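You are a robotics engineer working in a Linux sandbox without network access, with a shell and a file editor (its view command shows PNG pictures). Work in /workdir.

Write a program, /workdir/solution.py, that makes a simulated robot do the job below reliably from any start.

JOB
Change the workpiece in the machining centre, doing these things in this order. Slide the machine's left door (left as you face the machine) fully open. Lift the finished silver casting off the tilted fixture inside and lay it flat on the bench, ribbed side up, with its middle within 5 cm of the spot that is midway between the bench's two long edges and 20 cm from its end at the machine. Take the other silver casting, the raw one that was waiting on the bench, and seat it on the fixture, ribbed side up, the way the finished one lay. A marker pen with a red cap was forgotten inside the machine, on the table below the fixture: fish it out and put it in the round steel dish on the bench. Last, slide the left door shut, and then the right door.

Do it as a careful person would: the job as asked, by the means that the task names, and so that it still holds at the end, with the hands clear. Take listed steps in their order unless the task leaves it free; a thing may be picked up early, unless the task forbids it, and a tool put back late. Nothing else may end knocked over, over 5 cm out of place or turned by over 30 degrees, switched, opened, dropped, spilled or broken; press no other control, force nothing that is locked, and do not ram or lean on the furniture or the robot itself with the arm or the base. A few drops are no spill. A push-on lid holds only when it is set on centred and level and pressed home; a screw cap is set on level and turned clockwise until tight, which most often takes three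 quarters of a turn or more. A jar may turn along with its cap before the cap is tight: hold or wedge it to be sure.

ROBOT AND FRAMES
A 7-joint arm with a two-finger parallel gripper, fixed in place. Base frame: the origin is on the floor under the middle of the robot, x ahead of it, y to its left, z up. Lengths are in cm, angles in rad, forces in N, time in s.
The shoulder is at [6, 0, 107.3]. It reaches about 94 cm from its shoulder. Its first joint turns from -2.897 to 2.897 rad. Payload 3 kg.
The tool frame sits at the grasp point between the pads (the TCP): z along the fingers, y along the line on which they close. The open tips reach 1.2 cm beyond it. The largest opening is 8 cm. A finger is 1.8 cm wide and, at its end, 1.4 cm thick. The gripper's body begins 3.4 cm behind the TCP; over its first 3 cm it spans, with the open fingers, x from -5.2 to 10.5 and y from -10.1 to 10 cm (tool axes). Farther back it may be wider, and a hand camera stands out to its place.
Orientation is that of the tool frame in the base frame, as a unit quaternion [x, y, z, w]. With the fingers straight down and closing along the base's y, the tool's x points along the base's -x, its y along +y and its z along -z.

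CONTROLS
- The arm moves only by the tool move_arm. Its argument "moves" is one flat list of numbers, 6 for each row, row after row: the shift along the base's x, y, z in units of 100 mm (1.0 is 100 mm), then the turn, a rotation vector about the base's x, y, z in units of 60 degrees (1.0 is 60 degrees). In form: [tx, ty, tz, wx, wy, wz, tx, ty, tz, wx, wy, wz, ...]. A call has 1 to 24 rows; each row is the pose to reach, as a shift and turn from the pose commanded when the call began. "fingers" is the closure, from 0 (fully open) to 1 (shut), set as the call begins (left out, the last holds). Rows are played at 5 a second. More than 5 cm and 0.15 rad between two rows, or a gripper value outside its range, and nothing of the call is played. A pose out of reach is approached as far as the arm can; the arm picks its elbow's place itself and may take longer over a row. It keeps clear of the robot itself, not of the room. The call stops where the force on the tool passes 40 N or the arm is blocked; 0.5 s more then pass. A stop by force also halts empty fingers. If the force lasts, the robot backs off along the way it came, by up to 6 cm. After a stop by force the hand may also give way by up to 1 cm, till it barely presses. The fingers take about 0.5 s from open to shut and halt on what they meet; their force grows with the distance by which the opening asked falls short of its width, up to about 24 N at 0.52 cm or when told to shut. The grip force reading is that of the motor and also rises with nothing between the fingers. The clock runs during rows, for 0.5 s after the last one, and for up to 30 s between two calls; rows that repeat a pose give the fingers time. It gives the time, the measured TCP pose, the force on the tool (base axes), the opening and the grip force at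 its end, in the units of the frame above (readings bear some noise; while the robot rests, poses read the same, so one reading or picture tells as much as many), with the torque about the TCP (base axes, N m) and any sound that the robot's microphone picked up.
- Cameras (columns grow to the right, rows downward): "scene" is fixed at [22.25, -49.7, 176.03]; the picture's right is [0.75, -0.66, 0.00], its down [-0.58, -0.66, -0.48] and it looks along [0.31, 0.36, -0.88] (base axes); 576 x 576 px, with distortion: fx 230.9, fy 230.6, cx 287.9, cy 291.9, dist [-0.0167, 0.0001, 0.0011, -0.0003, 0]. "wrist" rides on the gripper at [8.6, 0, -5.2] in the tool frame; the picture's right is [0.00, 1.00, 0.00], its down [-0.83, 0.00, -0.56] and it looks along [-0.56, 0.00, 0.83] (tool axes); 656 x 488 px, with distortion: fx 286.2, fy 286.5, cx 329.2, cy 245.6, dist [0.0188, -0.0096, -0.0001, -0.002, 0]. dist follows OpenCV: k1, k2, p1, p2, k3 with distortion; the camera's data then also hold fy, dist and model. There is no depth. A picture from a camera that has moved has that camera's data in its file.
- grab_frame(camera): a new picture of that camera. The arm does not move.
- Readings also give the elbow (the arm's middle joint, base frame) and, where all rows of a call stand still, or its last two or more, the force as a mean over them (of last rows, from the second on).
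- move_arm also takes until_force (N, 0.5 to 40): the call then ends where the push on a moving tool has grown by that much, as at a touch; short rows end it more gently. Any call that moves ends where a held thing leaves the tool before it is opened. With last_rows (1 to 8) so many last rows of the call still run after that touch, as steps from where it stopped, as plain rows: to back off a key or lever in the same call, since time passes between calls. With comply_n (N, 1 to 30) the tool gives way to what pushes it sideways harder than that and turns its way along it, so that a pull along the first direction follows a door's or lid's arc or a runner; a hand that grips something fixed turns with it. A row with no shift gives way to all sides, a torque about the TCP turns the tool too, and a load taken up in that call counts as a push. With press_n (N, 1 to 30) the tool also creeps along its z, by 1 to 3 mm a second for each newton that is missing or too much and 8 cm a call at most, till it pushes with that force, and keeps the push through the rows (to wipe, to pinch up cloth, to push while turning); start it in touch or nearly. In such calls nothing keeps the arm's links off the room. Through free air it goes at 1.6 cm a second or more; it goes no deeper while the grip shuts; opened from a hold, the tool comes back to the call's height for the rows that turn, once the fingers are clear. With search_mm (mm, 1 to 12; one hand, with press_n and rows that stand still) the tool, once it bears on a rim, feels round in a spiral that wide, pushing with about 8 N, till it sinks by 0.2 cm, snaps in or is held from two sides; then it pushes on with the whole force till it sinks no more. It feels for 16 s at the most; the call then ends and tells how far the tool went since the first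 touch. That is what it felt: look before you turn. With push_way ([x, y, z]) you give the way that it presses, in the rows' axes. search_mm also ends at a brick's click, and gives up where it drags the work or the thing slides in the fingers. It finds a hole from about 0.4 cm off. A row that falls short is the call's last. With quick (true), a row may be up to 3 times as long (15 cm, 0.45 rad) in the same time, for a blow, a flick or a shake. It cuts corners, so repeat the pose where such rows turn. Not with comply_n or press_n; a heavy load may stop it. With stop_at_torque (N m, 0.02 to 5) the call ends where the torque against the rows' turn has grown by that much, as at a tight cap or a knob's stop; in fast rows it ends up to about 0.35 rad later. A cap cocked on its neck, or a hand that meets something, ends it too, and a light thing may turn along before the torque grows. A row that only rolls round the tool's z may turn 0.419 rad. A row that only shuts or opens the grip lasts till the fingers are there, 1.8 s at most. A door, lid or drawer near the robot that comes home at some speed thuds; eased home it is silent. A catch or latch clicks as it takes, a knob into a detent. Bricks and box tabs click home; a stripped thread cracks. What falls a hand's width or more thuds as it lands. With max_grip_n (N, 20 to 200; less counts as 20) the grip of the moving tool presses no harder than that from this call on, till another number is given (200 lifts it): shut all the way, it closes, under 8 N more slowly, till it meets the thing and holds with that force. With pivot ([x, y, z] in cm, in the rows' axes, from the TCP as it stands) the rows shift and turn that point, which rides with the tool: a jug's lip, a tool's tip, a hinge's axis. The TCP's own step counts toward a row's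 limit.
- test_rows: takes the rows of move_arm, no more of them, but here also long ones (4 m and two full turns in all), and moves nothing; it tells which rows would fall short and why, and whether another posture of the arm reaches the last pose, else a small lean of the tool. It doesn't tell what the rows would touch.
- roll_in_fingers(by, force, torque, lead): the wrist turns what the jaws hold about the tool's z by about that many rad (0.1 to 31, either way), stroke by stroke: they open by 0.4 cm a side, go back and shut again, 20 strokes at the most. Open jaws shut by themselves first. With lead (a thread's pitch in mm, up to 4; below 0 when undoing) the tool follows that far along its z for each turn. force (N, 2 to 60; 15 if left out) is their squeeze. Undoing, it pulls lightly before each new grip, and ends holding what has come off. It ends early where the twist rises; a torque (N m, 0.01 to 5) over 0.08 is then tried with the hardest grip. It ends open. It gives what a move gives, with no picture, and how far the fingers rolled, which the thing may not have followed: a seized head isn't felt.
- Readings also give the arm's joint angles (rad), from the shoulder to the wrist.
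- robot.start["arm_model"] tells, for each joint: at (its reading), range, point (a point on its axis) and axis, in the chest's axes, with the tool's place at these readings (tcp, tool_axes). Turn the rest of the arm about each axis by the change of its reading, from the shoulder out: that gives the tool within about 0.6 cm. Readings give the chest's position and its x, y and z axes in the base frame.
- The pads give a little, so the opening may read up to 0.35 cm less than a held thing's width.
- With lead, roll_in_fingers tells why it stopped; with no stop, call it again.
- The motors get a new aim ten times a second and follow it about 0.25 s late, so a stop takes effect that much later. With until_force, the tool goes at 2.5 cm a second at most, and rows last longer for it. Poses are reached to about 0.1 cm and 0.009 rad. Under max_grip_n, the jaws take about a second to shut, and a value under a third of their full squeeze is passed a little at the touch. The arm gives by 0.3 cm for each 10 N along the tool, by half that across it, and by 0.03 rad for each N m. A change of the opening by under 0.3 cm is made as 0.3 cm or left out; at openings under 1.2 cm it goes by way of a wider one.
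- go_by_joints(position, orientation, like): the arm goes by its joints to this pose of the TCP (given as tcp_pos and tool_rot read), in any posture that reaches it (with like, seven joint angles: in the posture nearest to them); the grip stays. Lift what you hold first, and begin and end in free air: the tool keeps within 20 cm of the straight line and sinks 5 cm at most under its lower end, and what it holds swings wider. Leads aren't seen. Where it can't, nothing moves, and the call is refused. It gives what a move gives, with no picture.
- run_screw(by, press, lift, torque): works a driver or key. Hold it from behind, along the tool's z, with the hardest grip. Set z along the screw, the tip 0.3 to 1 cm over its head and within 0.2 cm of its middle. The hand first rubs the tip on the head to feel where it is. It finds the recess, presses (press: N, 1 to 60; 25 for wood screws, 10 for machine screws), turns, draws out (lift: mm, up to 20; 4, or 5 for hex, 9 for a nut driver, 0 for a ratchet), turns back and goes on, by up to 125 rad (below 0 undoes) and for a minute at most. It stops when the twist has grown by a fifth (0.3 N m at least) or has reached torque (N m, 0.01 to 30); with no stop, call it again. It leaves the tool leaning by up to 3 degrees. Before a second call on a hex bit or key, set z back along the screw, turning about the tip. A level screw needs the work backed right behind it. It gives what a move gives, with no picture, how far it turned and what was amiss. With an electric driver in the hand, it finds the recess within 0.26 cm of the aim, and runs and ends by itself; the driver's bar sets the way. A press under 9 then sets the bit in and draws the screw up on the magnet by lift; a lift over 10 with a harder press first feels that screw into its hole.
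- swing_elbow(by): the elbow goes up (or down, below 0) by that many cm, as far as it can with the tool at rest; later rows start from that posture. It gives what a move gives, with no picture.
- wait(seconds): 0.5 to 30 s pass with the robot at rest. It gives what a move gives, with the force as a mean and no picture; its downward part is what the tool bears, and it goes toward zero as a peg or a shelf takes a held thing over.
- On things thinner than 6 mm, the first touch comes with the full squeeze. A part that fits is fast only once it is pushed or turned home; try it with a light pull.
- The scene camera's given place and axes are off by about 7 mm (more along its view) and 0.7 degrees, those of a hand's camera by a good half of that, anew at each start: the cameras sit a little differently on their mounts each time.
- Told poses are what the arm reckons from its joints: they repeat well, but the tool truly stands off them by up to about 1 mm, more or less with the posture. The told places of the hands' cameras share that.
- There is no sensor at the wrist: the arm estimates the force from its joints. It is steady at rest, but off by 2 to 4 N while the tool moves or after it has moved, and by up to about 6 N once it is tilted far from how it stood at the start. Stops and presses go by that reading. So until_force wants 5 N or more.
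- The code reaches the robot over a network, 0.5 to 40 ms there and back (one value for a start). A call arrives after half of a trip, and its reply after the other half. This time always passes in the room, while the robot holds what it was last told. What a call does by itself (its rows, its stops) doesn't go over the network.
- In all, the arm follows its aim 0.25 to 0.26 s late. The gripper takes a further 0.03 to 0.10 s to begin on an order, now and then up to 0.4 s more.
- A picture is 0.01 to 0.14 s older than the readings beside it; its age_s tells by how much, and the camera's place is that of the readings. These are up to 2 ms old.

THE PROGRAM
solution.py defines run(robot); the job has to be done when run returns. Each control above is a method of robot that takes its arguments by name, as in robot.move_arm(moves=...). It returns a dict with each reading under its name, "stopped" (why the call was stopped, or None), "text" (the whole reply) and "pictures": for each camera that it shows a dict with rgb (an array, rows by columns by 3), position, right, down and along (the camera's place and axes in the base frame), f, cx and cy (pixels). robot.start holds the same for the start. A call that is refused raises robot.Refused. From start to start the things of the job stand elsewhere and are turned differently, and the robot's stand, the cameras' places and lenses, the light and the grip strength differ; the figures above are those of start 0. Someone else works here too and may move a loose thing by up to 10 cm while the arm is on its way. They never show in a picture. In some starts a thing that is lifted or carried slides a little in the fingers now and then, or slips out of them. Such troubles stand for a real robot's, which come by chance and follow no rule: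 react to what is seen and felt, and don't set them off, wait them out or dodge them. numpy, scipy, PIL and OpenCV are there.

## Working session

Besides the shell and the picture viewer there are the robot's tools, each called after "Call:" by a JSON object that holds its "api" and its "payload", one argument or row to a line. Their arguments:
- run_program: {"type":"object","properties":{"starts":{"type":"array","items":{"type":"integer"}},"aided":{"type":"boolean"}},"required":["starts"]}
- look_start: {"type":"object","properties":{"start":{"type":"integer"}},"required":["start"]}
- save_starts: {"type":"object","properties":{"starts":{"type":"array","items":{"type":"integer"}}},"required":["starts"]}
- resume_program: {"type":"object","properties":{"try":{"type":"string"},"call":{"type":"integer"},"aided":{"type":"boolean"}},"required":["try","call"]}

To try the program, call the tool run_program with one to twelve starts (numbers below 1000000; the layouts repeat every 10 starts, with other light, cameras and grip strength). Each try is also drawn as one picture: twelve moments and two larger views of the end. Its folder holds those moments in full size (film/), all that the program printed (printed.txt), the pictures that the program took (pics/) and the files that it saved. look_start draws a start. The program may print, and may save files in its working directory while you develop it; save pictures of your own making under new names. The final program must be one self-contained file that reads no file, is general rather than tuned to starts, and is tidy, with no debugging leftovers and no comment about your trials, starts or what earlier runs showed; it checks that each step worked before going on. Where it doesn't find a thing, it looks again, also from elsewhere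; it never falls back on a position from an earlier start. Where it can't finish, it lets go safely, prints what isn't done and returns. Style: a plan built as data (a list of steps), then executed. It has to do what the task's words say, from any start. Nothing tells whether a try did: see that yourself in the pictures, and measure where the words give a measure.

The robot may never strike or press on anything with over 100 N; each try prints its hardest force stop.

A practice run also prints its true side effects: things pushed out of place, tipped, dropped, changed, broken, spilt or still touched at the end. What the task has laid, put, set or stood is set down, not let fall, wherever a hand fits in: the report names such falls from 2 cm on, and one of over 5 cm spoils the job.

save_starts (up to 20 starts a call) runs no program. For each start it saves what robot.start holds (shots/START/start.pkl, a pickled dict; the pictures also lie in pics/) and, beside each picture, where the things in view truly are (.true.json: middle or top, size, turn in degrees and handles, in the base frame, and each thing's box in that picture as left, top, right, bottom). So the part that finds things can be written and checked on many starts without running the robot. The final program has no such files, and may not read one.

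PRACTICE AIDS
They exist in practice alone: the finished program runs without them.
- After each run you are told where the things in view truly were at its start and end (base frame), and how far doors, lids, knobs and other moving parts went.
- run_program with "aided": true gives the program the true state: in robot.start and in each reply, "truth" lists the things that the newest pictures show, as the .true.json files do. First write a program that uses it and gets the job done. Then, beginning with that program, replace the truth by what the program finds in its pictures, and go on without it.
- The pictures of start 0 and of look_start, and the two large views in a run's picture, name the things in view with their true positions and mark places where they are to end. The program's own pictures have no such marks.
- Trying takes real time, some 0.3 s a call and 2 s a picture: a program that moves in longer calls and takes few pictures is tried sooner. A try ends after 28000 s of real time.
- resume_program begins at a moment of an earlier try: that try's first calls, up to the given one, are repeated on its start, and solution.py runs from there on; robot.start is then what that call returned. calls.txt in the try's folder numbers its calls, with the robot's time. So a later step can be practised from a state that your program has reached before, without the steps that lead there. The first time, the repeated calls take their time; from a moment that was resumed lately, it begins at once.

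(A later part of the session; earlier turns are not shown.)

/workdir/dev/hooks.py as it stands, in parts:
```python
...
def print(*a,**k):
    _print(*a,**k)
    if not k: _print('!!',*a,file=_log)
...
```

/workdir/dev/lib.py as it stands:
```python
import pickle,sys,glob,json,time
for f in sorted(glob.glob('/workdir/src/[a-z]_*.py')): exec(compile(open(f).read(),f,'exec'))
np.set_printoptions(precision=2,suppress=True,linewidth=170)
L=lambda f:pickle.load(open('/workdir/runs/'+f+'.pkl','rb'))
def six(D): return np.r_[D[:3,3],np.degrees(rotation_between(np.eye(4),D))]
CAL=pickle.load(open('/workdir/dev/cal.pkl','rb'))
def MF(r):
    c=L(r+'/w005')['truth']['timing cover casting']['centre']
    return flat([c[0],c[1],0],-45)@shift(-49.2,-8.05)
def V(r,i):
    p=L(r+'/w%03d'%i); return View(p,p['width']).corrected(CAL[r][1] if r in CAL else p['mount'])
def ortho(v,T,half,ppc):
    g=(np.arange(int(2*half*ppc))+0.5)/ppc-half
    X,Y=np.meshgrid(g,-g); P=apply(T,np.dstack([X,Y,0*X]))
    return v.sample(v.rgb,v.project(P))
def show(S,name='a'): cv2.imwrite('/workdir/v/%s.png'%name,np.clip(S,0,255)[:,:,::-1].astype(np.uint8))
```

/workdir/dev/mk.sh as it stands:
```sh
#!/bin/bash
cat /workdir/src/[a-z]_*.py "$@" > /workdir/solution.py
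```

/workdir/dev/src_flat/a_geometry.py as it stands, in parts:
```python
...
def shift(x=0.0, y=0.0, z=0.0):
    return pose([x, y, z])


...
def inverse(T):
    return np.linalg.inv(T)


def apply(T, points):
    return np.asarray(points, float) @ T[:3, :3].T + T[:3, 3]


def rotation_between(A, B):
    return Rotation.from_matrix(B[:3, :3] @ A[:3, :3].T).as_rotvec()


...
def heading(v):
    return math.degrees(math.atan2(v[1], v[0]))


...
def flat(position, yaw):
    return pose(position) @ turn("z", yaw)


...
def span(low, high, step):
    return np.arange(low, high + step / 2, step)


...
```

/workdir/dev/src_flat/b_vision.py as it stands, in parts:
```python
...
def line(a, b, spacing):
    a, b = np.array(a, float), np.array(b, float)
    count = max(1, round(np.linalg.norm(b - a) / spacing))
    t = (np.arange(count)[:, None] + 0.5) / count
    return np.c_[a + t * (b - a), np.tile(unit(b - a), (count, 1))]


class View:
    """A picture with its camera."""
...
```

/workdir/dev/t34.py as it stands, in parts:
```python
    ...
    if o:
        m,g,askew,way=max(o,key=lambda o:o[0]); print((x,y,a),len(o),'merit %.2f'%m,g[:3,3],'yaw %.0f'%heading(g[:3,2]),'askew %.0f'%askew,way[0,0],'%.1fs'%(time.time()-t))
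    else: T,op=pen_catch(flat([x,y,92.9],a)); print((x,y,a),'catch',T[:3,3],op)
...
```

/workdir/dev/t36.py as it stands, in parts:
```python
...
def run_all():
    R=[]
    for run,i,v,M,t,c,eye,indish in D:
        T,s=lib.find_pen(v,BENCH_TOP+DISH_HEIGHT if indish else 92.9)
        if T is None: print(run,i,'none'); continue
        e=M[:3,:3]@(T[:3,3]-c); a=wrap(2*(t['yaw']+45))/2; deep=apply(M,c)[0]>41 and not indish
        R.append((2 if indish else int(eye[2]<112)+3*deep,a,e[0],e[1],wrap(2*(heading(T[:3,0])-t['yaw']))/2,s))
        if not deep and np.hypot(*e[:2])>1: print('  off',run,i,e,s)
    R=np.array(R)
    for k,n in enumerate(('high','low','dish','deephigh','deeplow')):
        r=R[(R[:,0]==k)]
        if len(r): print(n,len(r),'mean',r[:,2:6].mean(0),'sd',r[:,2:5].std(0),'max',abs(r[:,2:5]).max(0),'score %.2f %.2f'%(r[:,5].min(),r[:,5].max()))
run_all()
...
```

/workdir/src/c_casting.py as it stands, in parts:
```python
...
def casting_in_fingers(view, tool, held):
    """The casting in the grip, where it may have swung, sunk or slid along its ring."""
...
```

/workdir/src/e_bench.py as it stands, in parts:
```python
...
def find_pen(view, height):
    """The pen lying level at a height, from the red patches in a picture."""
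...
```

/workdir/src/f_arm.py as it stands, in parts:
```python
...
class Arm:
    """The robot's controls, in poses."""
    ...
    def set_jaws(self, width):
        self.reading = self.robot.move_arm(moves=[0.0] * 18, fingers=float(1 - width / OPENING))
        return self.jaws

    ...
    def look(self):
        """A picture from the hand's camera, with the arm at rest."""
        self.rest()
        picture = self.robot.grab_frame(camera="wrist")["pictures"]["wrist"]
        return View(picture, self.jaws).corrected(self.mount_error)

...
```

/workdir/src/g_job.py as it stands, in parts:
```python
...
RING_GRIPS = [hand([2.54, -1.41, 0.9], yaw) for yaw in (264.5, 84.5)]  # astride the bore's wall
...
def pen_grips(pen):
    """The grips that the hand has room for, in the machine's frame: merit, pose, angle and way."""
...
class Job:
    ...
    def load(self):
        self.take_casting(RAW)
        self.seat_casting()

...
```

```bash
cd /workdir; python3 - <<'E'
import cv2,json,numpy as np
ims=[]
for n in (128,131,136,146,151,155,175,189,194):
    im=cv2.imread(f'runs/047_start100/pics/{n:03d}_wrist.png'); j=json.load(open(f'runs/047_start100/pics/{n:03d}_wrist.json'))
    im=(255*(im/255.)**0.7).astype(np.uint8); cv2.putText(im,str(n),(10,30),0,1,(0,255,255),2); ims.append(cv2.resize(im,None,fx=0.75,fy=0.75)); print(n,j['position'])
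cv2.imwrite('v/a.png',np.vstack([np.hstack(ims[i:i+3]) for i in (0,3,6)]))
E
awk '{printf "%s:%s:%s ", $1,$2,substr($4,1,4)}' runs/047_start100/calls.txt | tr ' ' '\n' | sed -n 105,160p | tr '\n' ' '; cat src/e_bench.py
```

```text
128 [73.0, -38.29, 142.26]
131 [74.61, -40.21, 138.56]
136 [76.52, -42.21, 134.47]
146 [23.98, -30.05, 149.85]
151 [45.9, -16.68, 122.11]
155 [41.98, -27.67, 104.99]
175 [42.01, -27.66, 104.98]
189 [41.77, -22.86, 104.92]
194 [45.74, -26.02, 104.87]
105:238.4:move 106:239.4:wait 107:239.4:grab 108:243.2:move 109:245.3:move 110:247.2:move 111:250.9:move 112:254.3:move 113:258.6:move 114:262.9:move 115:263.9:wait 116:263.9:grab 117:268.0:move 118:271.1:move 119:272.1:wait 120:272.1:grab 121:273.8:move 122:277.2:move 123:278.2:wait 124:278.2:grab 125:281.2:move 126:283.7:move 127:285.6:move 128:286.9:move 129:288.2:move 130:289.5:move 131:290.8:move 132:291.9:move 133:293.2:move 134:294.5:move 135:295.6:move 136:296.9:move 137:298.2:move 138:300.1:move 139:302.6:move 140:305.6:move 141:306.6:wait 142:306.6:grab 143:308.0:move 144:311.0:move 145:312.5:move 146:315.4:move 147:318.9:move 148:320.8:move 149:324.3:move 150:325.4:move 151:327.4:move 152:330.9:move 153:332.4:move 154:333.4:wait 155:333.4:grab 156:334.6:move 157:337.2:move 158:338.2:wait 159:338.2:grab 160:341.3:move # ------------------------------------------------- the bench, the dish, the pen
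# The bench's frame lies on its top, at the middle of its end at the machine, with x off that end.

BENCH_TOP, BENCH_WIDTH = 72.0, 76.0
BENCH_FROM_MACHINE = shift(-13.0, 66.0, BENCH_TOP)  # the middle of the area searched for it
SPOT = np.array([-20.0, 0.0, HALF_THICKNESS])
DISH_RADIUS, DISH_HEIGHT = 7.45, 4.2
DISH = np.vstack([circle(0, 0, DISH_HEIGHT, DISH_RADIUS, 0.8), circle(0, 0, 1.2, 6.45, 1.6)])
ON_SWARF = (0, 0, DISH_HEIGHT + 0.4)  # where a pen lies on what is in the dish
PEN_LENGTH, PEN_RADIUS, END_RADIUS = 13.5, 0.9, 0.84
CAP_MIDDLE, PLUG = 4.35, -6.45  # a pen's red parts; its frame lies at its middle, x toward its cap


def patch(along, across):
    return np.array(list(itertools.product(along, across)))


CAP, BARREL = span(2.3, 6.4, 0.82), span(-5.6, 1.5, 1.18)
PEN_PATCHES = [  # 0 for red or 1 for white, weight, places along and across the pen
    (0, 0.5, patch(CAP, (-0.55, 0, 0.55))),
    (0, 0.5, patch([PLUG], (-0.4, 0, 0.4))),
    (0, -0.5, patch(CAP, (-1.35, 1.35))),
    (0, -0.5, patch((-7.2, -5.6, 1.5, 7.2), (-0.4, 0, 0.4))),
    (1, 0.4, patch(BARREL, (-0.55, 0, 0.55))),
    (1, -0.4, patch(BARREL, (-1.35, 1.35)))]


def find_bench(view, guess):
    """The bench's frame from its end and its two long edges, and the weakest one's score."""
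    half = BENCH_WIDTH / 2
    edges = [line((0, -half, 0), (0, half, 0), 2.5), line((0, -half, 0), (-50, -half, 0), 1.7),
             line((0, half, 0), (-50, half, 0), 1.7)]
    for reach, angle, blur in ((16, 8, 3.0), (1.6, 1.0, 1.0)):
        near = span(-reach, reach, reach / 16)
        poses = combine(guess, shifts(near, near), turns("z", span(-angle, angle, angle / 5)))
        guess = poses[view.match(poses, np.vstack(edges), blur).argmax()]
    return guess, min(view.match(guess[None], edge, 1.0)[0] for edge in edges)


def dish_near(view, T):
    """The dish within a centimetre of a pose, and its score."""
    near = span(-1, 1, 0.1)
    poses = combine(T, shifts(near, near))
    scores = view.match(poses, DISH, max(0.7, 0.1 * view.scale(T[:3, 3])))
    return poses[scores.argmax()], scores.max()


def find_dish(view, bench, castings):
    """The dish anywhere on the bench's nearer half, and its score."""
    xs, ys = span(-70, 0, 0.5), span(-BENCH_WIDTH / 2, BENCH_WIDTH / 2, 0.5)
    poses = combine(bench, shifts(xs, ys))
    scores = (view.match(poses, DISH, 2.0) * away_from(poses, castings)).reshape(len(xs), len(ys))
    return max((dish_near(view, T) for T in poses[peaks(scores, 4)]), key=lambda fit: fit[1])


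def room_beside(casting, others, dish):
    """The least distance on the bench from a casting to other castings and to the dish."""
    outline = np.float32(apply(casting, RIM)[:, :2])
    points = [(p, 0.0) for T in others for p in apply(T, RIM[::2])] + [(dish[:3, 3], DISH_RADIUS)]
    return min(-cv2.pointPolygonTest(outline, tuple(p[:2]), True) - r for p, r in points)


def pen_colours(view):
    """How red and how white each pixel is."""
    rgb = cv2.GaussianBlur(view.rgb, (0, 0), 0.8)
    red = (rgb[..., 0] - rgb[..., 1:].max(axis=2)) / (rgb[..., 0] + 15)
    return np.clip(red * 2.5 - 0.25, 0, 1), np.log(rgb.min(axis=2) + 12)


def best_pen(view, poses):
    """The one of the poses at which the picture looks most like the pen, and its score."""
    colours = pen_colours(view)
    middle, along = poses[:, None, :3, 3], poses[:, None, :3, 0]
    sight = middle - view.place[:3, 3]
    across = unit(np.cross(along, sight))
    facing, receding = np.cross(along, across), np.sign((along * sight).sum(axis=2, keepdims=True))
    scores = np.zeros((2, len(poses)))
    for colour, weight, places in PEN_PATCHES:
        x, y = places[:, :1], places[:, 1:]
        bulge = np.sqrt(np.maximum(END_RADIUS ** 2 - y ** 2, 0))
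        z = np.where(x * receding < -PEN_LENGTH / 2, -bulge, bulge)  # the near end shows its face
        pixels = view.project(middle + x * along + y * across + z * facing)
        pixels = np.clip(pixels, 0, np.array(view.grey.shape[::-1]) - 1)
        scores[colour] += weight * view.sample(colours[colour], pixels).mean(axis=1)
    total = scores[0] + np.minimum(scores[1], scores[0])
    return poses[total.argmax()], total.max()


def find_pen(view, height):
    """The pen lying level at a height, from the red patches in a picture."""
    red = np.uint8(pen_colours(view)[0] > 0.5) * view.free
    _, _, stats, middles = cv2.connectedComponentsWithStats(red)
    spots = [pose(view.cast(p, height)) for p in middles[1:][stats[1:, cv2.CC_STAT_AREA] > 20]]
    if not spots:
        return None, 0.0
    near = span(-1, 1, 0.5)
    T, _ = best_pen(view, combine(spots, shifts(near, near), turns("z", span(0, 355, 5)),
                                  shifts((-CAP_MIDDLE, -PLUG), [0])))
    near = span(-0.6, 0.6, 0.1)
    return best_pen(view, combine(T, shifts(near, near), turns("z", span(-6, 6, 1))))


def pen_in_fingers(view, tool, held):
    """The pen in the grip, which may have swung or slid, from the red end that faces the camera."""
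    expected = tool @ held
    axis = expected[:3, 0] * np.sign(expected[:3, 0] @ view.place[:3, 2])
    red = np.uint8(pen_colours(view)[0] > 0.5)
    red[:, np.abs(np.arange(red.shape[1]) - view.middle[0]) > 130] = 0
    _, size, _, pixel = cv2.minMaxLoc(cv2.distanceTransform(red, cv2.DIST_L2, 5))
    if size < 15 or axis @ unit(tool[:3, 3] - view.place[:3, 3]) < 0.96:
        return expected
    end = apply(view.place, np.append(pixel - view.middle, view.focal[0]) * END_RADIUS / size)
    pinch = expected[:3, 3] + axis * (axis @ (tool - expected)[:3, 3])
    along = unit(pinch - end + axis * max(0, 3 - axis @ (pinch - end)))
    swing = Rotation.from_rotvec(np.cross(axis, along)).as_matrix()
    return pose(end + PEN_LENGTH / 2 * along, swing @ expected[:3, :3])
```

View /workdir/v/a.png

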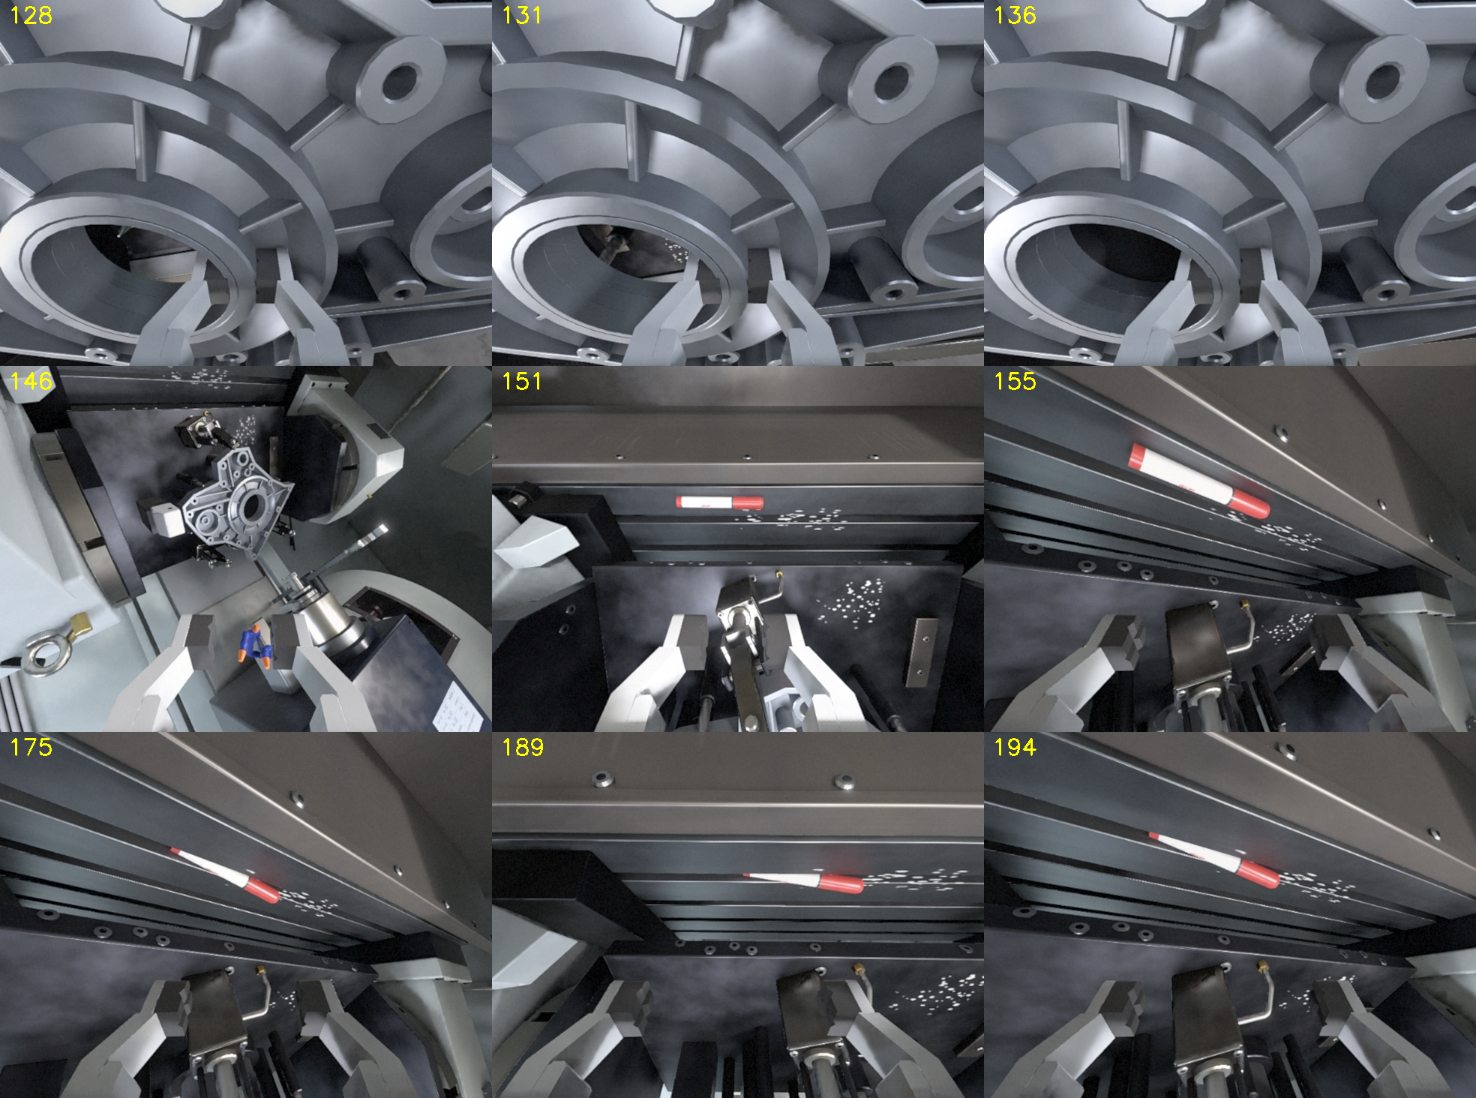

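```bash
cd /workdir/dev; cat > t42.py <<'E'
from lib import *
def VP(r,n):
    j=json.load(open(f'/workdir/runs/{r}/pics/{n:03d}_wrist.json')); j['rgb']=cv2.imread(f'/workdir/runs/{r}/pics/{n:03d}_wrist.png')[:,:,::-1]
    return View(j,8.0)
M=flat([78.7,-37.85,0],-45)@shift(-49.2,-8.05)
for n in (151,155,175,189,194):
    v=VP('047_start100',n); pen,s=find_pen(v,92.9); P=inverse(M)@pen
    print(n,P[:3,3],'yaw %.0f'%heading(P[:3,0]),'score %.2f'%s)
    o=pen_grips(P)
    if o:
        m,g,a,w=max(o,key=lambda x:x[0]); print('   grip',g[:3,3],'yaw %.0f pitch %.0f askew %.0f'%(heading(g[:3,2]),math.degrees(math.acos(-g[2,2])),a),w[0], 'fingers',apply(g,[[0,4,0],[0,-4,0]])[:,:2].ravel())
v=VP('047_start100',151)
S=ortho(v,M@shift(34,0,92),16,30)
S=np.clip(255*(S/255)**0.6,0,255).astype(np.uint8).copy()
for x in range(20,50,2): cv2.putText(S,str(x),(int((x-18)*30)-8,20),0,0.45,(255,255,0)); cv2.line(S,(int((x-18)*30),25),(int((x-18)*30),40),(255,255,0))
show(S)
E
python3 t42.py; grep -h "lower" ../runs/039_start2[0-9]/log.txt | head -40
```

```text
151 [30.31 -2.95 92.9 ] yaw 90 score 1.47
   grip [30.31 -0.75 93.65] yaw -35 pitch 35 askew 55 [-6.  0. 12.] fingers [32.6   2.53 28.01 -4.02]
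155 [30.57 -3.   92.9 ] yaw 88 score 1.50
   grip [30.5  -5.2  93.65] yaw 30 pitch 35 askew 58 [-6.  0. 12.] fingers [28.5  -1.74 32.5  -8.66]
175 [33.28 -0.81 92.9 ] yaw 86 score 1.02
189 [32.79 -0.71 92.9 ] yaw 82 score 0.89
   grip [32.48 -2.89 93.65] yaw 25 pitch 35 askew 57 [-6.  0. 12.] fingers [30.79  0.73 34.17 -6.52]
194 [33.61 -0.37 92.9 ] yaw 83 score 1.00
    lower [30.11 -4.63 93.65] yaw 35 pitch 35 run -6 room 2.4
    lower [30.45 -4.19 93.65] yaw 30 pitch 35 run -6 room 2.7
    lower [30.91 -8.32 93.65] yaw 25 pitch 25 run -3 room 2.5
    lower [31.66  1.99 93.65] yaw -25 pitch 35 run -6 room 2.0
    lower [28.02  2.   93.65] yaw -30 pitch 35 run -3 room 3.1
    lower [34.73  2.26 93.65] yaw 0 pitch 35 run -12 room 0.3
    lower [32.72 -0.69 93.65] yaw -15 pitch 35 run -9 room 1.6
    lower [32.29 10.84 93.65] yaw 20 pitch 35 run -6 room 1.9
    lower [30.49  5.3  93.65] yaw -30 pitch 30 run -6 room 2.5
    lower [30.87  5.27 93.65] yaw -25 pitch 35 run -6 room 2.8
    lower [31.18  8.2  93.65] yaw 25 pitch 35 run -6 room 2.5
    lower [31.53  2.84 93.65] yaw -25 pitch 35 run -6 room 2.2
    lower [32.33 10.64 93.65] yaw -10 pitch 25 run -6 room 1.4
    lower [29.37 -9.57 93.65] yaw -40 pitch 35 run -6 room 2.5
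    lower [30.21 -9.78 93.65] yaw -20 pitch 35 run -3 room 3.1
```

View /workdir/v/a.png

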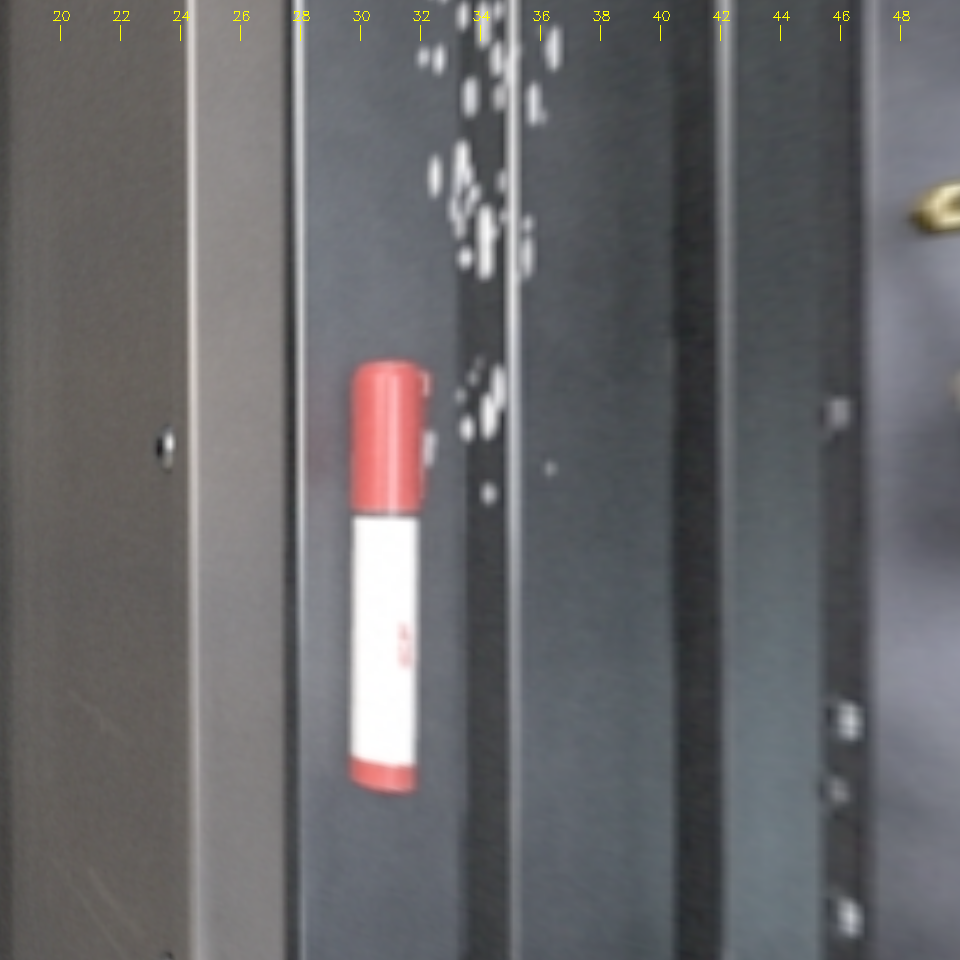

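```bash
cd /workdir; cat > dev/e20.py <<'E'

def run(robot):
    np.set_printoptions(precision=2,suppress=True)
    arm=Arm(robot)
    M=flat([78.7,-37.85,0],-45)@shift(-49.2,-8.05)
    def st(n):
        r=robot.grab_frame(camera='wrist')
        t=[t for t in r.get('truth') or [] if t['name']=='marker pen']
        T=inverse(M)@arm.tool
        print(n,T[:3,3],'yaw %.0f'%heading(T[:3,2]),arm.jaws,arm.reading['force'],[(apply(inverse(M),x['centre']),x.get('yaw')+45,x.get('tilt')) for x in t])
    st('start')
    for width in span(2.5, 3 + 57 / 20, 0.4)[::-1]:
        arm.set_jaws(width); st(width)
E
cd dev; ./mk.sh e20.py
```

```text
(no output)
```

Call:
{"api": "resume_program", "payload": {
  "try": "047_start100",
  "call": 127,
  "aided": true
}}

```text
start 100: the program ran to its end; ended at 296 s after 19 calls; force stops 0; side effects: cover was dropped, not set down; timing cover casting was let fall 10 cm into its place; picture: runs/052_start100/film.png
truly, at the start (base frame, cm): left machine door middle [62.4, 6.1, 145.3], slid to 0.0 (shut 0.0, open 44.8); timing cover casting middle [78.7, -37.8, 125.5], turned -135.0 degrees; robot bench top [36.4, 105.0, 72.0], turned -135.0 degrees; raw timing cover middle [19.1, 70.1, 73.5], turned -135.0 degrees; fixture seat top [79.3, -38.6, 124.3], turned -135.0 degrees; marker pen middle [57.6, -32.3, 92.9], turned 45.0 degrees; chip dish middle [47.4, 34.7, 74.1], turned -135.0 degrees; right machine door middle [-8.3, -64.7, 145.3], slid to 44.8 (shut 0.0, open 44.8); front fixture clamp middle [61.2, -30.6, 117.7], turned to 72.0 degrees (shut 0.0, open 72.0); front piston rod middle [62.3, -32.7, 111.7], slid to 1.33 (shut 0.0, open 1.3)
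truly, at the end (base frame, cm): left machine door middle [94.1, 37.7, 145.3], slid to 44.8 (shut 0.0, open 44.8); timing cover casting middle [61.8, 60.9, 73.5], turned -111.0 degrees; robot bench top [36.4, 105.0, 72.0], turned -135.0 degrees; raw timing cover middle [78.8, -37.8, 125.5], turned -135.0 degrees; fixture seat top [79.3, -38.6, 124.3], turned -135.0 degrees; marker pen middle [62.5, -33.1, 91.8], turned 45.0 degrees; right machine door middle [-8.3, -64.7, 145.3], slid to 44.8 (shut 0.0, open 44.8); front piston rod middle [62.3, -32.7, 111.7], slid to 1.33 (shut 0.0, open 1.3); front fixture clamp middle [61.2, -30.6, 117.7], turned to 72.0 degrees (shut 0.0, open 72.0); tilting fixture middle [79.9, -38.4, 116.3], turned to 35.0 degrees (shut 0.0, open 35.0)
truly, parts that move: left machine door slides from 0 (shut) to 448 (open) mm: 0 at the start, 0 to 448 on the way, 448 at the end; right machine door slides from 0 (shut) to 448 (open) mm: 448 at the start, 448 to 448 on the way, 448 at the end; front fixture clamp turns from 0 (shut) to 72 (open) degrees: 72 at the start, 72 to 72 on the way, 72 at the end; front piston rod slides from 0 (shut) to 13 (open) mm: 13.3 at the start, 13.3 to 13.3 on the way, 13.3 at the end; right fixture clamp turns from 0 (shut) to 72 (open) degrees: 72 at the start, 72 to 72 on the way, 72 at the end; tilting fixture turns from 0 (shut) to 35 (open) degrees: 35 at the start, 35 to 35 on the way, 35 at the end; left fixture clamp turns from 0 (shut) to 72 (open) degrees: 72 at the start, 72 to 72 on the way, 72 at the end; right piston rod slides from 0 (shut) to 13 (open) mm: 13.3 at the start, 13.3 to 13.3 on the way, 13.3 at the end
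start [30.55 -4.93 93.69] yaw 35 8.01 [0.8, 2.3, -0.7] [(array([34.39, -0.05, 91.8 ]), 90.0, 11)]
5.699999999999999 [30.54 -4.93 93.69] yaw 35 5.7 [0.7, 2.4, -0.7] [(array([34.39, -0.05, 91.8 ]), 90.0, 11)]
5.299999999999999 [30.54 -4.93 93.69] yaw 35 5.3 [0.7, 2.4, -0.7] [(array([34.39, -0.05, 91.8 ]), 90.0, 11)]
4.8999999999999995 [30.54 -4.93 93.69] yaw 35 4.91 [0.6, 2.4, -0.7] [(array([34.39, -0.05, 91.8 ]), 90.0, 11)]
4.5 [30.54 -4.93 93.69] yaw 35 4.51 [0.7, 2.3, -0.7] [(array([34.39, -0.05, 91.8 ]), 90.0, 11)]
4.1 [30.54 -4.93 93.69] yaw 35 4.09 [0.8, 2.3, -0.6] [(array([34.39, -0.05, 91.8 ]), 90.0, 11)]
3.6999999999999997 [30.54 -4.93 93.69] yaw 35 3.7 [0.8, 2.4, -0.8] [(array([34.39, -0.05, 91.8 ]), 90.0, 11)]
3.3 [30.54 -4.93 93.69] yaw 35 3.3 [0.8, 2.3, -0.7] [(array([34.39, -0.05, 91.8 ]), 90.0, 11)]
2.9 [30.54 -4.93 93.69] yaw 35 2.9 [0.7, 2.3, -0.6] [(array([34.39, -0.05, 91.8 ]), 90.0, 11)]
2.5 [30.54 -4.93 93.69] yaw 35 2.51 [0.8, 2.4, -0.7] [(array([34.39, -0.05, 91.8 ]), 90.0, 11)]
```

```bash
cd /workdir; python3 - <<'E'
s=open('dev/e20.py').read()
s=s[:s.index("    for width")]+"""    arm.set_jaws(8); st('same')
"""
open('dev/e20.py','w').write(s)
E
cd dev; ./mk.sh e20.py; cd ..; for s in 0 1 2 3 4 5 6 7 8 9; do grep -h -m1 -A0 "find_pen" runs/039_start2$s/log.txt | cut -c1-100; done; grep -h "truth: marker" runs/0[2-4]*/log.txt | awk '{print}' | wc -l
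```

```text
    > find_pen T[ 57.56 -32.1   92.9 ] yaw 45.0 tilt 0.0 | 1.31
    > find_pen T[ 55.84 -36.7   92.9 ] yaw -1.0 tilt 0.0 | 1.52
    > find_pen T[ 62.15 -24.33  92.9 ] yaw -88.0 tilt 0.0 | 1.31
    > find_pen T[ 59.4 -23.2  92.9] yaw 92.0 tilt 0.0 | 1.37
    > find_pen T[ 70.61 -16.9   92.9 ] yaw 178.0 tilt 0.0 | 1.47
    > find_pen T[ 62.72 -21.14  92.9 ] yaw -116.0 tilt 0.0 | 1.48
    > find_pen T[ 68.01 -17.94  92.9 ] yaw -3.0 tilt 0.0 | 1.22
    > find_pen T[ 62.86 -30.8   92.9 ] yaw -87.0 tilt 0.0 | 1.41
    > find_pen T[ 69.49 -25.34  92.9 ] yaw 127.0 tilt 0.0 | 1.32
    > find_pen T[ 51.01 -38.26  92.9 ] yaw -129.0 tilt 0.0 | 1.39
540
```

Call:
{"api": "resume_program", "payload": {
  "try": "047_start100",
  "call": 125,
  "aided": true
}}

```text
start 100: the program ran to its end; ended at 282 s after 3 calls; force stops 0; side effects: cover was dropped, not set down; timing cover casting was let fall 10 cm into its place; picture: runs/053_start100/film.png
truly, at the start (base frame, cm): left machine door middle [62.4, 6.1, 145.3], slid to 0.0 (shut 0.0, open 44.8); timing cover casting middle [78.7, -37.8, 125.5], turned -135.0 degrees; robot bench top [36.4, 105.0, 72.0], turned -135.0 degrees; raw timing cover middle [19.1, 70.1, 73.5], turned -135.0 degrees; fixture seat top [79.3, -38.6, 124.3], turned -135.0 degrees; marker pen middle [57.6, -32.3, 92.9], turned 45.0 degrees; chip dish middle [47.4, 34.7, 74.1], turned -135.0 degrees; right machine door middle [-8.3, -64.7, 145.3], slid to 44.8 (shut 0.0, open 44.8); front fixture clamp middle [61.2, -30.6, 117.7], turned to 72.0 degrees (shut 0.0, open 72.0); front piston rod middle [62.3, -32.7, 111.7], slid to 1.33 (shut 0.0, open 1.3)
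truly, at the end (base frame, cm): left machine door middle [94.1, 37.7, 145.3], slid to 44.8 (shut 0.0, open 44.8); timing cover casting middle [61.8, 60.9, 73.5], turned -111.0 degrees; robot bench top [36.4, 105.0, 72.0], turned -135.0 degrees; raw timing cover middle [78.8, -37.8, 125.5], turned -135.0 degrees; fixture seat top [79.3, -38.6, 124.3], turned -135.0 degrees; marker pen middle [62.5, -33.1, 91.8], turned 45.0 degrees; right machine door middle [-8.3, -64.7, 145.3], slid to 44.8 (shut 0.0, open 44.8); front piston rod middle [62.3, -32.7, 111.7], slid to 1.33 (shut 0.0, open 1.3); front fixture clamp middle [61.2, -30.6, 117.7], turned to 72.0 degrees (shut 0.0, open 72.0); tilting fixture middle [79.9, -38.4, 116.3], turned to 35.0 degrees (shut 0.0, open 35.0)
truly, parts that move: left machine door slides from 0 (shut) to 448 (open) mm: 0 at the start, 0 to 448 on the way, 448 at the end; right machine door slides from 0 (shut) to 448 (open) mm: 448 at the start, 448 to 448 on the way, 448 at the end; front fixture clamp turns from 0 (shut) to 72 (open) degrees: 72 at the start, 72 to 72 on the way, 72 at the end; front piston rod slides from 0 (shut) to 13 (open) mm: 13.3 at the start, 13.3 to 13.3 on the way, 13.3 at the end; right fixture clamp turns from 0 (shut) to 72 (open) degrees: 72 at the start, 72 to 72 on the way, 72 at the end; tilting fixture turns from 0 (shut) to 35 (open) degrees: 35 at the start, 35 to 35 on the way, 35 at the end; left fixture clamp turns from 0 (shut) to 72 (open) degrees: 72 at the start, 72 to 72 on the way, 72 at the end; right piston rod slides from 0 (shut) to 13 (open) mm: 13.3 at the start, 13.3 to 13.3 on the way, 13.3 at the end
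start [24.57 -4.87 96.25] yaw 36 8.01 [-0.6, 1.8, 2.3] [(array([34.39, -0.05, 91.8 ]), 90.0, 11)]
same [24.56 -4.88 96.25] yaw 36 8.01 [-0.7, 1.8, 2.4] [(array([34.39, -0.05, 91.8 ]), 90.0, 11)]
```

```bash
cd /workdir; awk '{printf "%s:%s:%s ", $1,$2,substr($4,1,4)}' runs/047_start100/calls.txt | tr ' ' '\n' | sed -n 36,75p | tr '\n' ' '; python3 - <<'E'
import cv2,json,numpy as np
ims=[]
for n in (61,64,72):
    im=cv2.imread(f'runs/047_start100/pics/{n:03d}_wrist.png'); j=json.load(open(f'runs/047_start100/pics/{n:03d}_wrist.json'))
    cv2.putText(im,str(n),(10,30),0,1,(0,255,255),2); ims.append(cv2.resize(im,None,fx=0.75,fy=0.75)); print(n,j['position'])
cv2.imwrite('v/a.png',np.hstack(ims))
E
for s in 0 1 2 3 4 5 6 7 8 9; do echo "== 2$s"; grep -h "held:" runs/039_start2$s/log.txt | cut -c26-90 | paste -sd' ' | cut -c1-420;  grep -h "#" runs/039_start2$s/log.txt | grep -o "w 1\.[0-9]* [0-9.]*" | head -2 | paste -sd' '; done
```

```text
36:68.8:wait 37:68.8:grab 38:71.7:move 39:75.0:move 40:78.3:move 41:79.9:go_b 42:83.0:move 43:86.7:move 44:87.7:wait 45:87.7:grab 46:91.4:wait 47:91.4:grab 48:94.7:move 49:95.7:wait 50:95.7:grab 51:98.3:move 52:102.7:move 53:104.0:move 54:108.3:move 55:109.3:wait 56:109.3:grab 57:112.1:move 58:117.2:move 59:121.7:move 60:126.1:move 61:127.3:go_b 62:130.8:move 63:134.8:move 64:138.5:move 65:139.5:wait 66:143.6:move 67:147.7:move 68:151.8:move 69:156.3:move 70:160.8:move 71:161.8:wait 72:161.8:grab 73:166.0:move 74:167.0:wait 75:167.0:grab 61 [74.15, -38.02, 142.57]
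64 [76.88, -40.71, 137.0]
72 [76.11, -40.07, 139.47]
== 20
[ 2.46 -1.38  0.96] [-0.35 -1.09 -0.79] [ 2.35 -1.94  0.89] [-0.16  0.26 -9.64] [ 2.46 -1.4   0.92] [-0.26 -0.14 -1.32] [ 2.49 -1.38  0.92] [ 0.19 -0.18 -1.36] [ 2.43 -1.41  0.92] [-0.21 -0.08 -1.55] [ 2.47 -1.4   0.93] [-0.2  -0.05 -1.52] [ 2.44 -1.42  0.93] [-0.55 -0.43 -1.73]
w 1.3 28.2 w 1.3 28.4
== 21
[ 2.51 -1.35  0.96] [-0.98 -2.61 -0.9 ] [ 2.49 -1.43  0.95] [-0.23  0.15 -2.15] [ 2.51 -1.35  0.9 ] [-0.33 -0.18 -0.88] [ 2.54 -1.33  0.92] [ 0.18 -0.18 -0.69] [ 2.55 -1.33  0.92] [-0.31 -0.21 -1.07] [ 2.51 -1.36  0.91] [-0.35 -0.2  -1.15] [ 2.52 -1.38  0.94] [-0.74 -0.42 -1.13]
w 1.31 21.9 w 1.33 21.5
== 22
[ 2.47 -1.41  0.8 ] [-0.25 -1.14 -0.15] [ 2.53 -1.4   0.79] [-0.24 -0.59 -0.12] [ 2.6 -1.4  0.8] [ 0.28 -0.21 -1.41] [ 2.6  -1.43  0.83] [-0.19 -0.88 -1.75] [ 2.6  -1.45  0.81] [ 0.29 -0.77 -1.8 ] [ 2.64 -1.51  0.79] [ 0.24 -0.81 -1.68] [ 2.63 -1.47  0.83] [ 0.38 -0.67 -1.71]
w 1.3 29.0 w 1.3 28.9
== 23
[ 2.41 -1.33  0.96] [-0.5  -1.24 -0.7 ] [ 2.4  -1.35  0.98] [-0.4  -0.1  -0.45] [ 2.71 -1.37  0.9 ] [ 0.36 -0.36  0.14] [ 2.68 -1.47  0.97] [-0.39 -2.18 -0.63] [ 2.68 -1.45  0.97] [ 0.54 -0.49 -0.59] [ 2.68 -1.48  0.98] [ 0.53 -0.4  -0.78] [ 2.68 -1.49  0.96] [ 0.98  0.25 -0.9 ]
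w 1.28 22.0 w 1.32 22.0
== 24
[ 2.47 -1.44  0.98] [-0.82 -2.61 -0.75] [ 2.46 -1.44  1.  ] [-0.55 -1.7  -0.59] [ 2.49 -1.4   0.94] [-0.02 -0.18  0.43] [ 2.44 -1.39  0.88] [ 0.06 -0.48  0.33] [ 2.47 -1.39  0.91] [-0.14 -0.19  0.15] [ 2.48 -1.41  0.93] [-0.09 -0.25  0.13] [ 2.49 -1.43  0.96] [-0.33 -0.53 -0.  ]
w 1.3 26.2 w 1.3 25.9
== 25
[ 2.47 -1.34  1.01] [-0.21 -1.02 -0.78] [ 2.46 -1.37  1.  ] [-0.35 -0.73 -0.81] [ 2.48 -1.37  0.97] [-0.02  0.24 -1.03] [ 2.49 -1.34  1.01] [ 0.14  0.19 -1.21] [ 2.47 -1.36  1.02] [-0.01  0.2  -1.3 ] [ 2.47 -1.37  0.96] [-0.15  0.29 -1.21] [ 2.5  -1.39  0.99] [-0.18  0.08 -1.37]
w 1.29 30.9 w 1.29 30.9
== 26
[ 2.57 -1.36  0.95] [-0.43 -0.69 -0.82] [ 2.54 -1.38  1.  ] [-0.26 -0.73 -0.91] [ 2.55 -1.38  1.02] [-0.28  0.07 -1.  ] [ 2.54 -1.38  1.03] [-0.29 -0.19 -0.86] [ 2.54 -1.4   0.99] [-0.13  0.14 -1.11] [ 2.55 -1.36  1.01] [-0.22  0.06 -1.11] [ 2.58 -1.38  0.99] [-0.22 -0.39 -1.46]
w 1.3 43.0 w 1.3 43.9
== 27
[ 2.55 -1.38  0.93] [-0.34 -1.01 -0.67] [ 2.48 -1.6   1.14] [-0.24  1.43 -4.56] [ 2.52 -1.46  0.95] [-0.1  -0.03 -2.09] [ 2.51 -1.49  0.91] [ 0.06 -0.17 -2.15] [ 2.53 -1.46  0.9 ] [-0.22  0.02 -2.4 ] [ 2.52 -1.47  0.92] [-0.3  -0.01 -2.44] [ 2.53 -1.48  0.95] [-0.33 -0.2  -2.54]
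w 1.29 35.4 w 1.29 35.3
== 28
[ 2.53 -1.34  0.96] [-1.13 -2.81 -1.19] [ 2.52 -1.31  1.  ] [-0.82 -1.96 -0.62] [ 2.53 -1.38  0.9 ] [-0.25 -0.15 -1.39] [ 2.48 -1.45  0.88] [ 0.02 -0.36 -1.43] [ 2.52 -1.4   0.88] [-0.26 -0.3  -1.93] [ 2.52 -1.4   0.88] [-0.36 -0.38 -1.92] [ 2.53 -1.41  0.87] [-0.37 -0.54 -2.09]
w 1.31 21.8 w 1.31 21.6
== 29
[ 2.5  -1.4   1.14] [-0.33 -0.81 -0.5 ] [ 2.52 -1.39  1.15] [-0.1  -0.66 -0.38] [ 2.51 -1.41  1.13] [-0.06  0.02 -0.77] [ 2.49 -1.41  1.18] [ 0.11 -0.01 -0.76] [ 2.53 -1.43  1.14] [-0.07  0.1  -0.99] [ 2.52 -1.42  1.13] [-0.23  0.03 -0.95] [ 2.52 -1.41  1.14] [-0.31 -0.16 -1.12]
w 1.29 40.8 w 1.29 41.1
```

View /workdir/v/a.png

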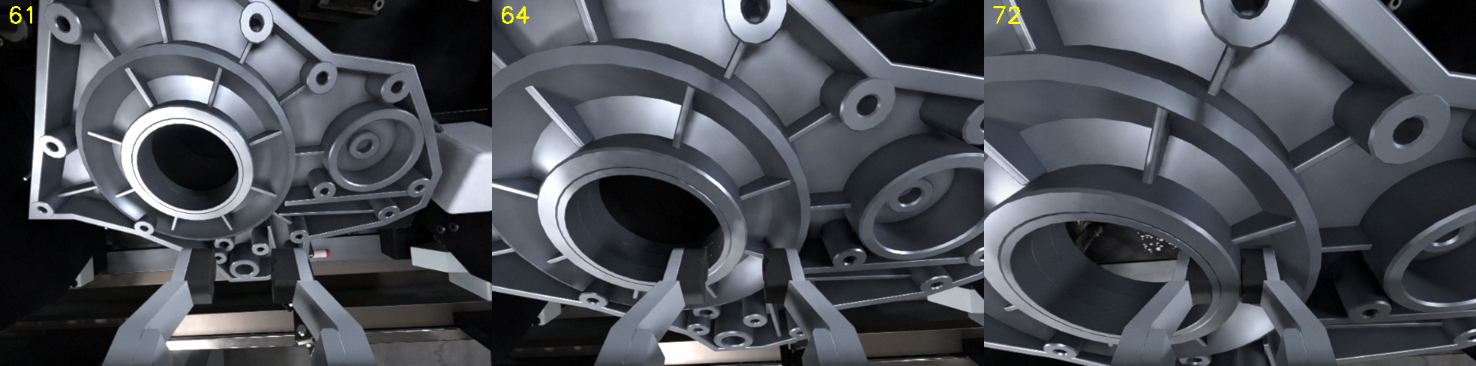

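```bash
cd /workdir; cat > dev/e20.py <<'E'

def run(robot):
    np.set_printoptions(precision=2,suppress=True)
    arm=Arm(robot)
    print(robot.start['text'])
    v=arm.look()
    T,q=casting_in_fingers(v,arm.tool,inverse(RING_GRIPS[0]))
    held=inverse(arm.tool)@T
    print(q,inverse(held)[:3,3],np.degrees(rotation_between(np.eye(4),held@RING_GRIPS[0])))
E
cd dev; ./mk.sh e20.py
```

```text
(no output)
```

Call:
{"api": "resume_program", "payload": {
  "try": "047_start100",
  "call": 63
}}

```text
start 100: the program ran to its end; ended at 136 s after 2 calls; force stops 0; side effects: cover is still touched; cover doesn't lie flat; picture: runs/054_start100/film.png
truly, at the start (base frame, cm): left machine door middle [62.4, 6.1, 145.3], slid to 0.0 (shut 0.0, open 44.8); timing cover casting middle [78.7, -37.8, 125.5], turned -135.0 degrees; robot bench top [36.4, 105.0, 72.0], turned -135.0 degrees; raw timing cover middle [19.1, 70.1, 73.5], turned -135.0 degrees; fixture seat top [79.3, -38.6, 124.3], turned -135.0 degrees; marker pen middle [57.6, -32.3, 92.9], turned 45.0 degrees; chip dish middle [47.4, 34.7, 74.1], turned -135.0 degrees; right machine door middle [-8.3, -64.7, 145.3], slid to 44.8 (shut 0.0, open 44.8); front fixture clamp middle [61.2, -30.6, 117.7], turned to 72.0 degrees (shut 0.0, open 72.0); front piston rod middle [62.3, -32.7, 111.7], slid to 1.33 (shut 0.0, open 1.3)
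truly, at the end (base frame, cm): left machine door middle [94.1, 37.7, 145.3], slid to 44.8 (shut 0.0, open 44.8); timing cover casting middle [59.7, 61.7, 91.6], turned -79.0 degrees; raw timing cover middle [19.1, 70.1, 73.5], turned -135.0 degrees; fixture seat top [79.3, -38.6, 124.3], turned -135.0 degrees; marker pen middle [57.6, -32.3, 92.9], turned 45.0 degrees; chip dish middle [47.4, 34.7, 74.1], turned -135.0 degrees; right machine door middle [-8.3, -64.7, 145.3], slid to 44.8 (shut 0.0, open 44.8)
truly, parts that move: left machine door slides from 0 (shut) to 448 (open) mm: 0 at the start, 0 to 448 on the way, 448 at the end; right machine door slides from 0 (shut) to 448 (open) mm: 448 at the start, 448 to 448 on the way, 448 at the end; front fixture clamp turns from 0 (shut) to 72 (open) degrees: 72 at the start, 72 to 72 on the way, 72 at the end; front piston rod slides from 0 (shut) to 13 (open) mm: 13.3 at the start, 13.3 to 13.3 on the way, 13.3 at the end; right fixture clamp turns from 0 (shut) to 72 (open) degrees: 72 at the start, 72 to 72 on the way, 72 at the end; tilting fixture turns from 0 (shut) to 35 (open) degrees: 35 at the start, 35 to 35 on the way, 35 at the end; left fixture clamp turns from 0 (shut) to 72 (open) degrees: 72 at the start, 72 to 72 on the way, 72 at the end; right piston rod slides from 0 (shut) to 13 (open) mm: 13.3 at the start, 13.3 to 13.3 on the way, 13.3 at the end
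time: 134.8
tcp_pos: [57.95, 59.33, 93.21]
tool_rot: [0.901, 0.116, 0.36, 0.213]
force: [0.6, 2.5, -10.0]
ft_torque: [-0.17, 0.34, -0.22]
gripper_width: 1.25
grasp_force: 30.5
joint angles: [0.834, 0.929, 0.293, 1.162, -1.194, 1.244, -1.868]
elbow: [24.38, 23.79, 119.89]
joints allow a turn about the tool's z of: [4.014, -1.745]
chest position: [0.03, 0.02, 107.3]
chest axes: [[1.0, 0.0, -0.0002], [0.0, 1.0, -0.0002], [0.0002, 0.0002, 1.0]]
0.7542533081285444 [ 2.74 -1.53  1.67] [-0.19 -0.83 -2.78]
```

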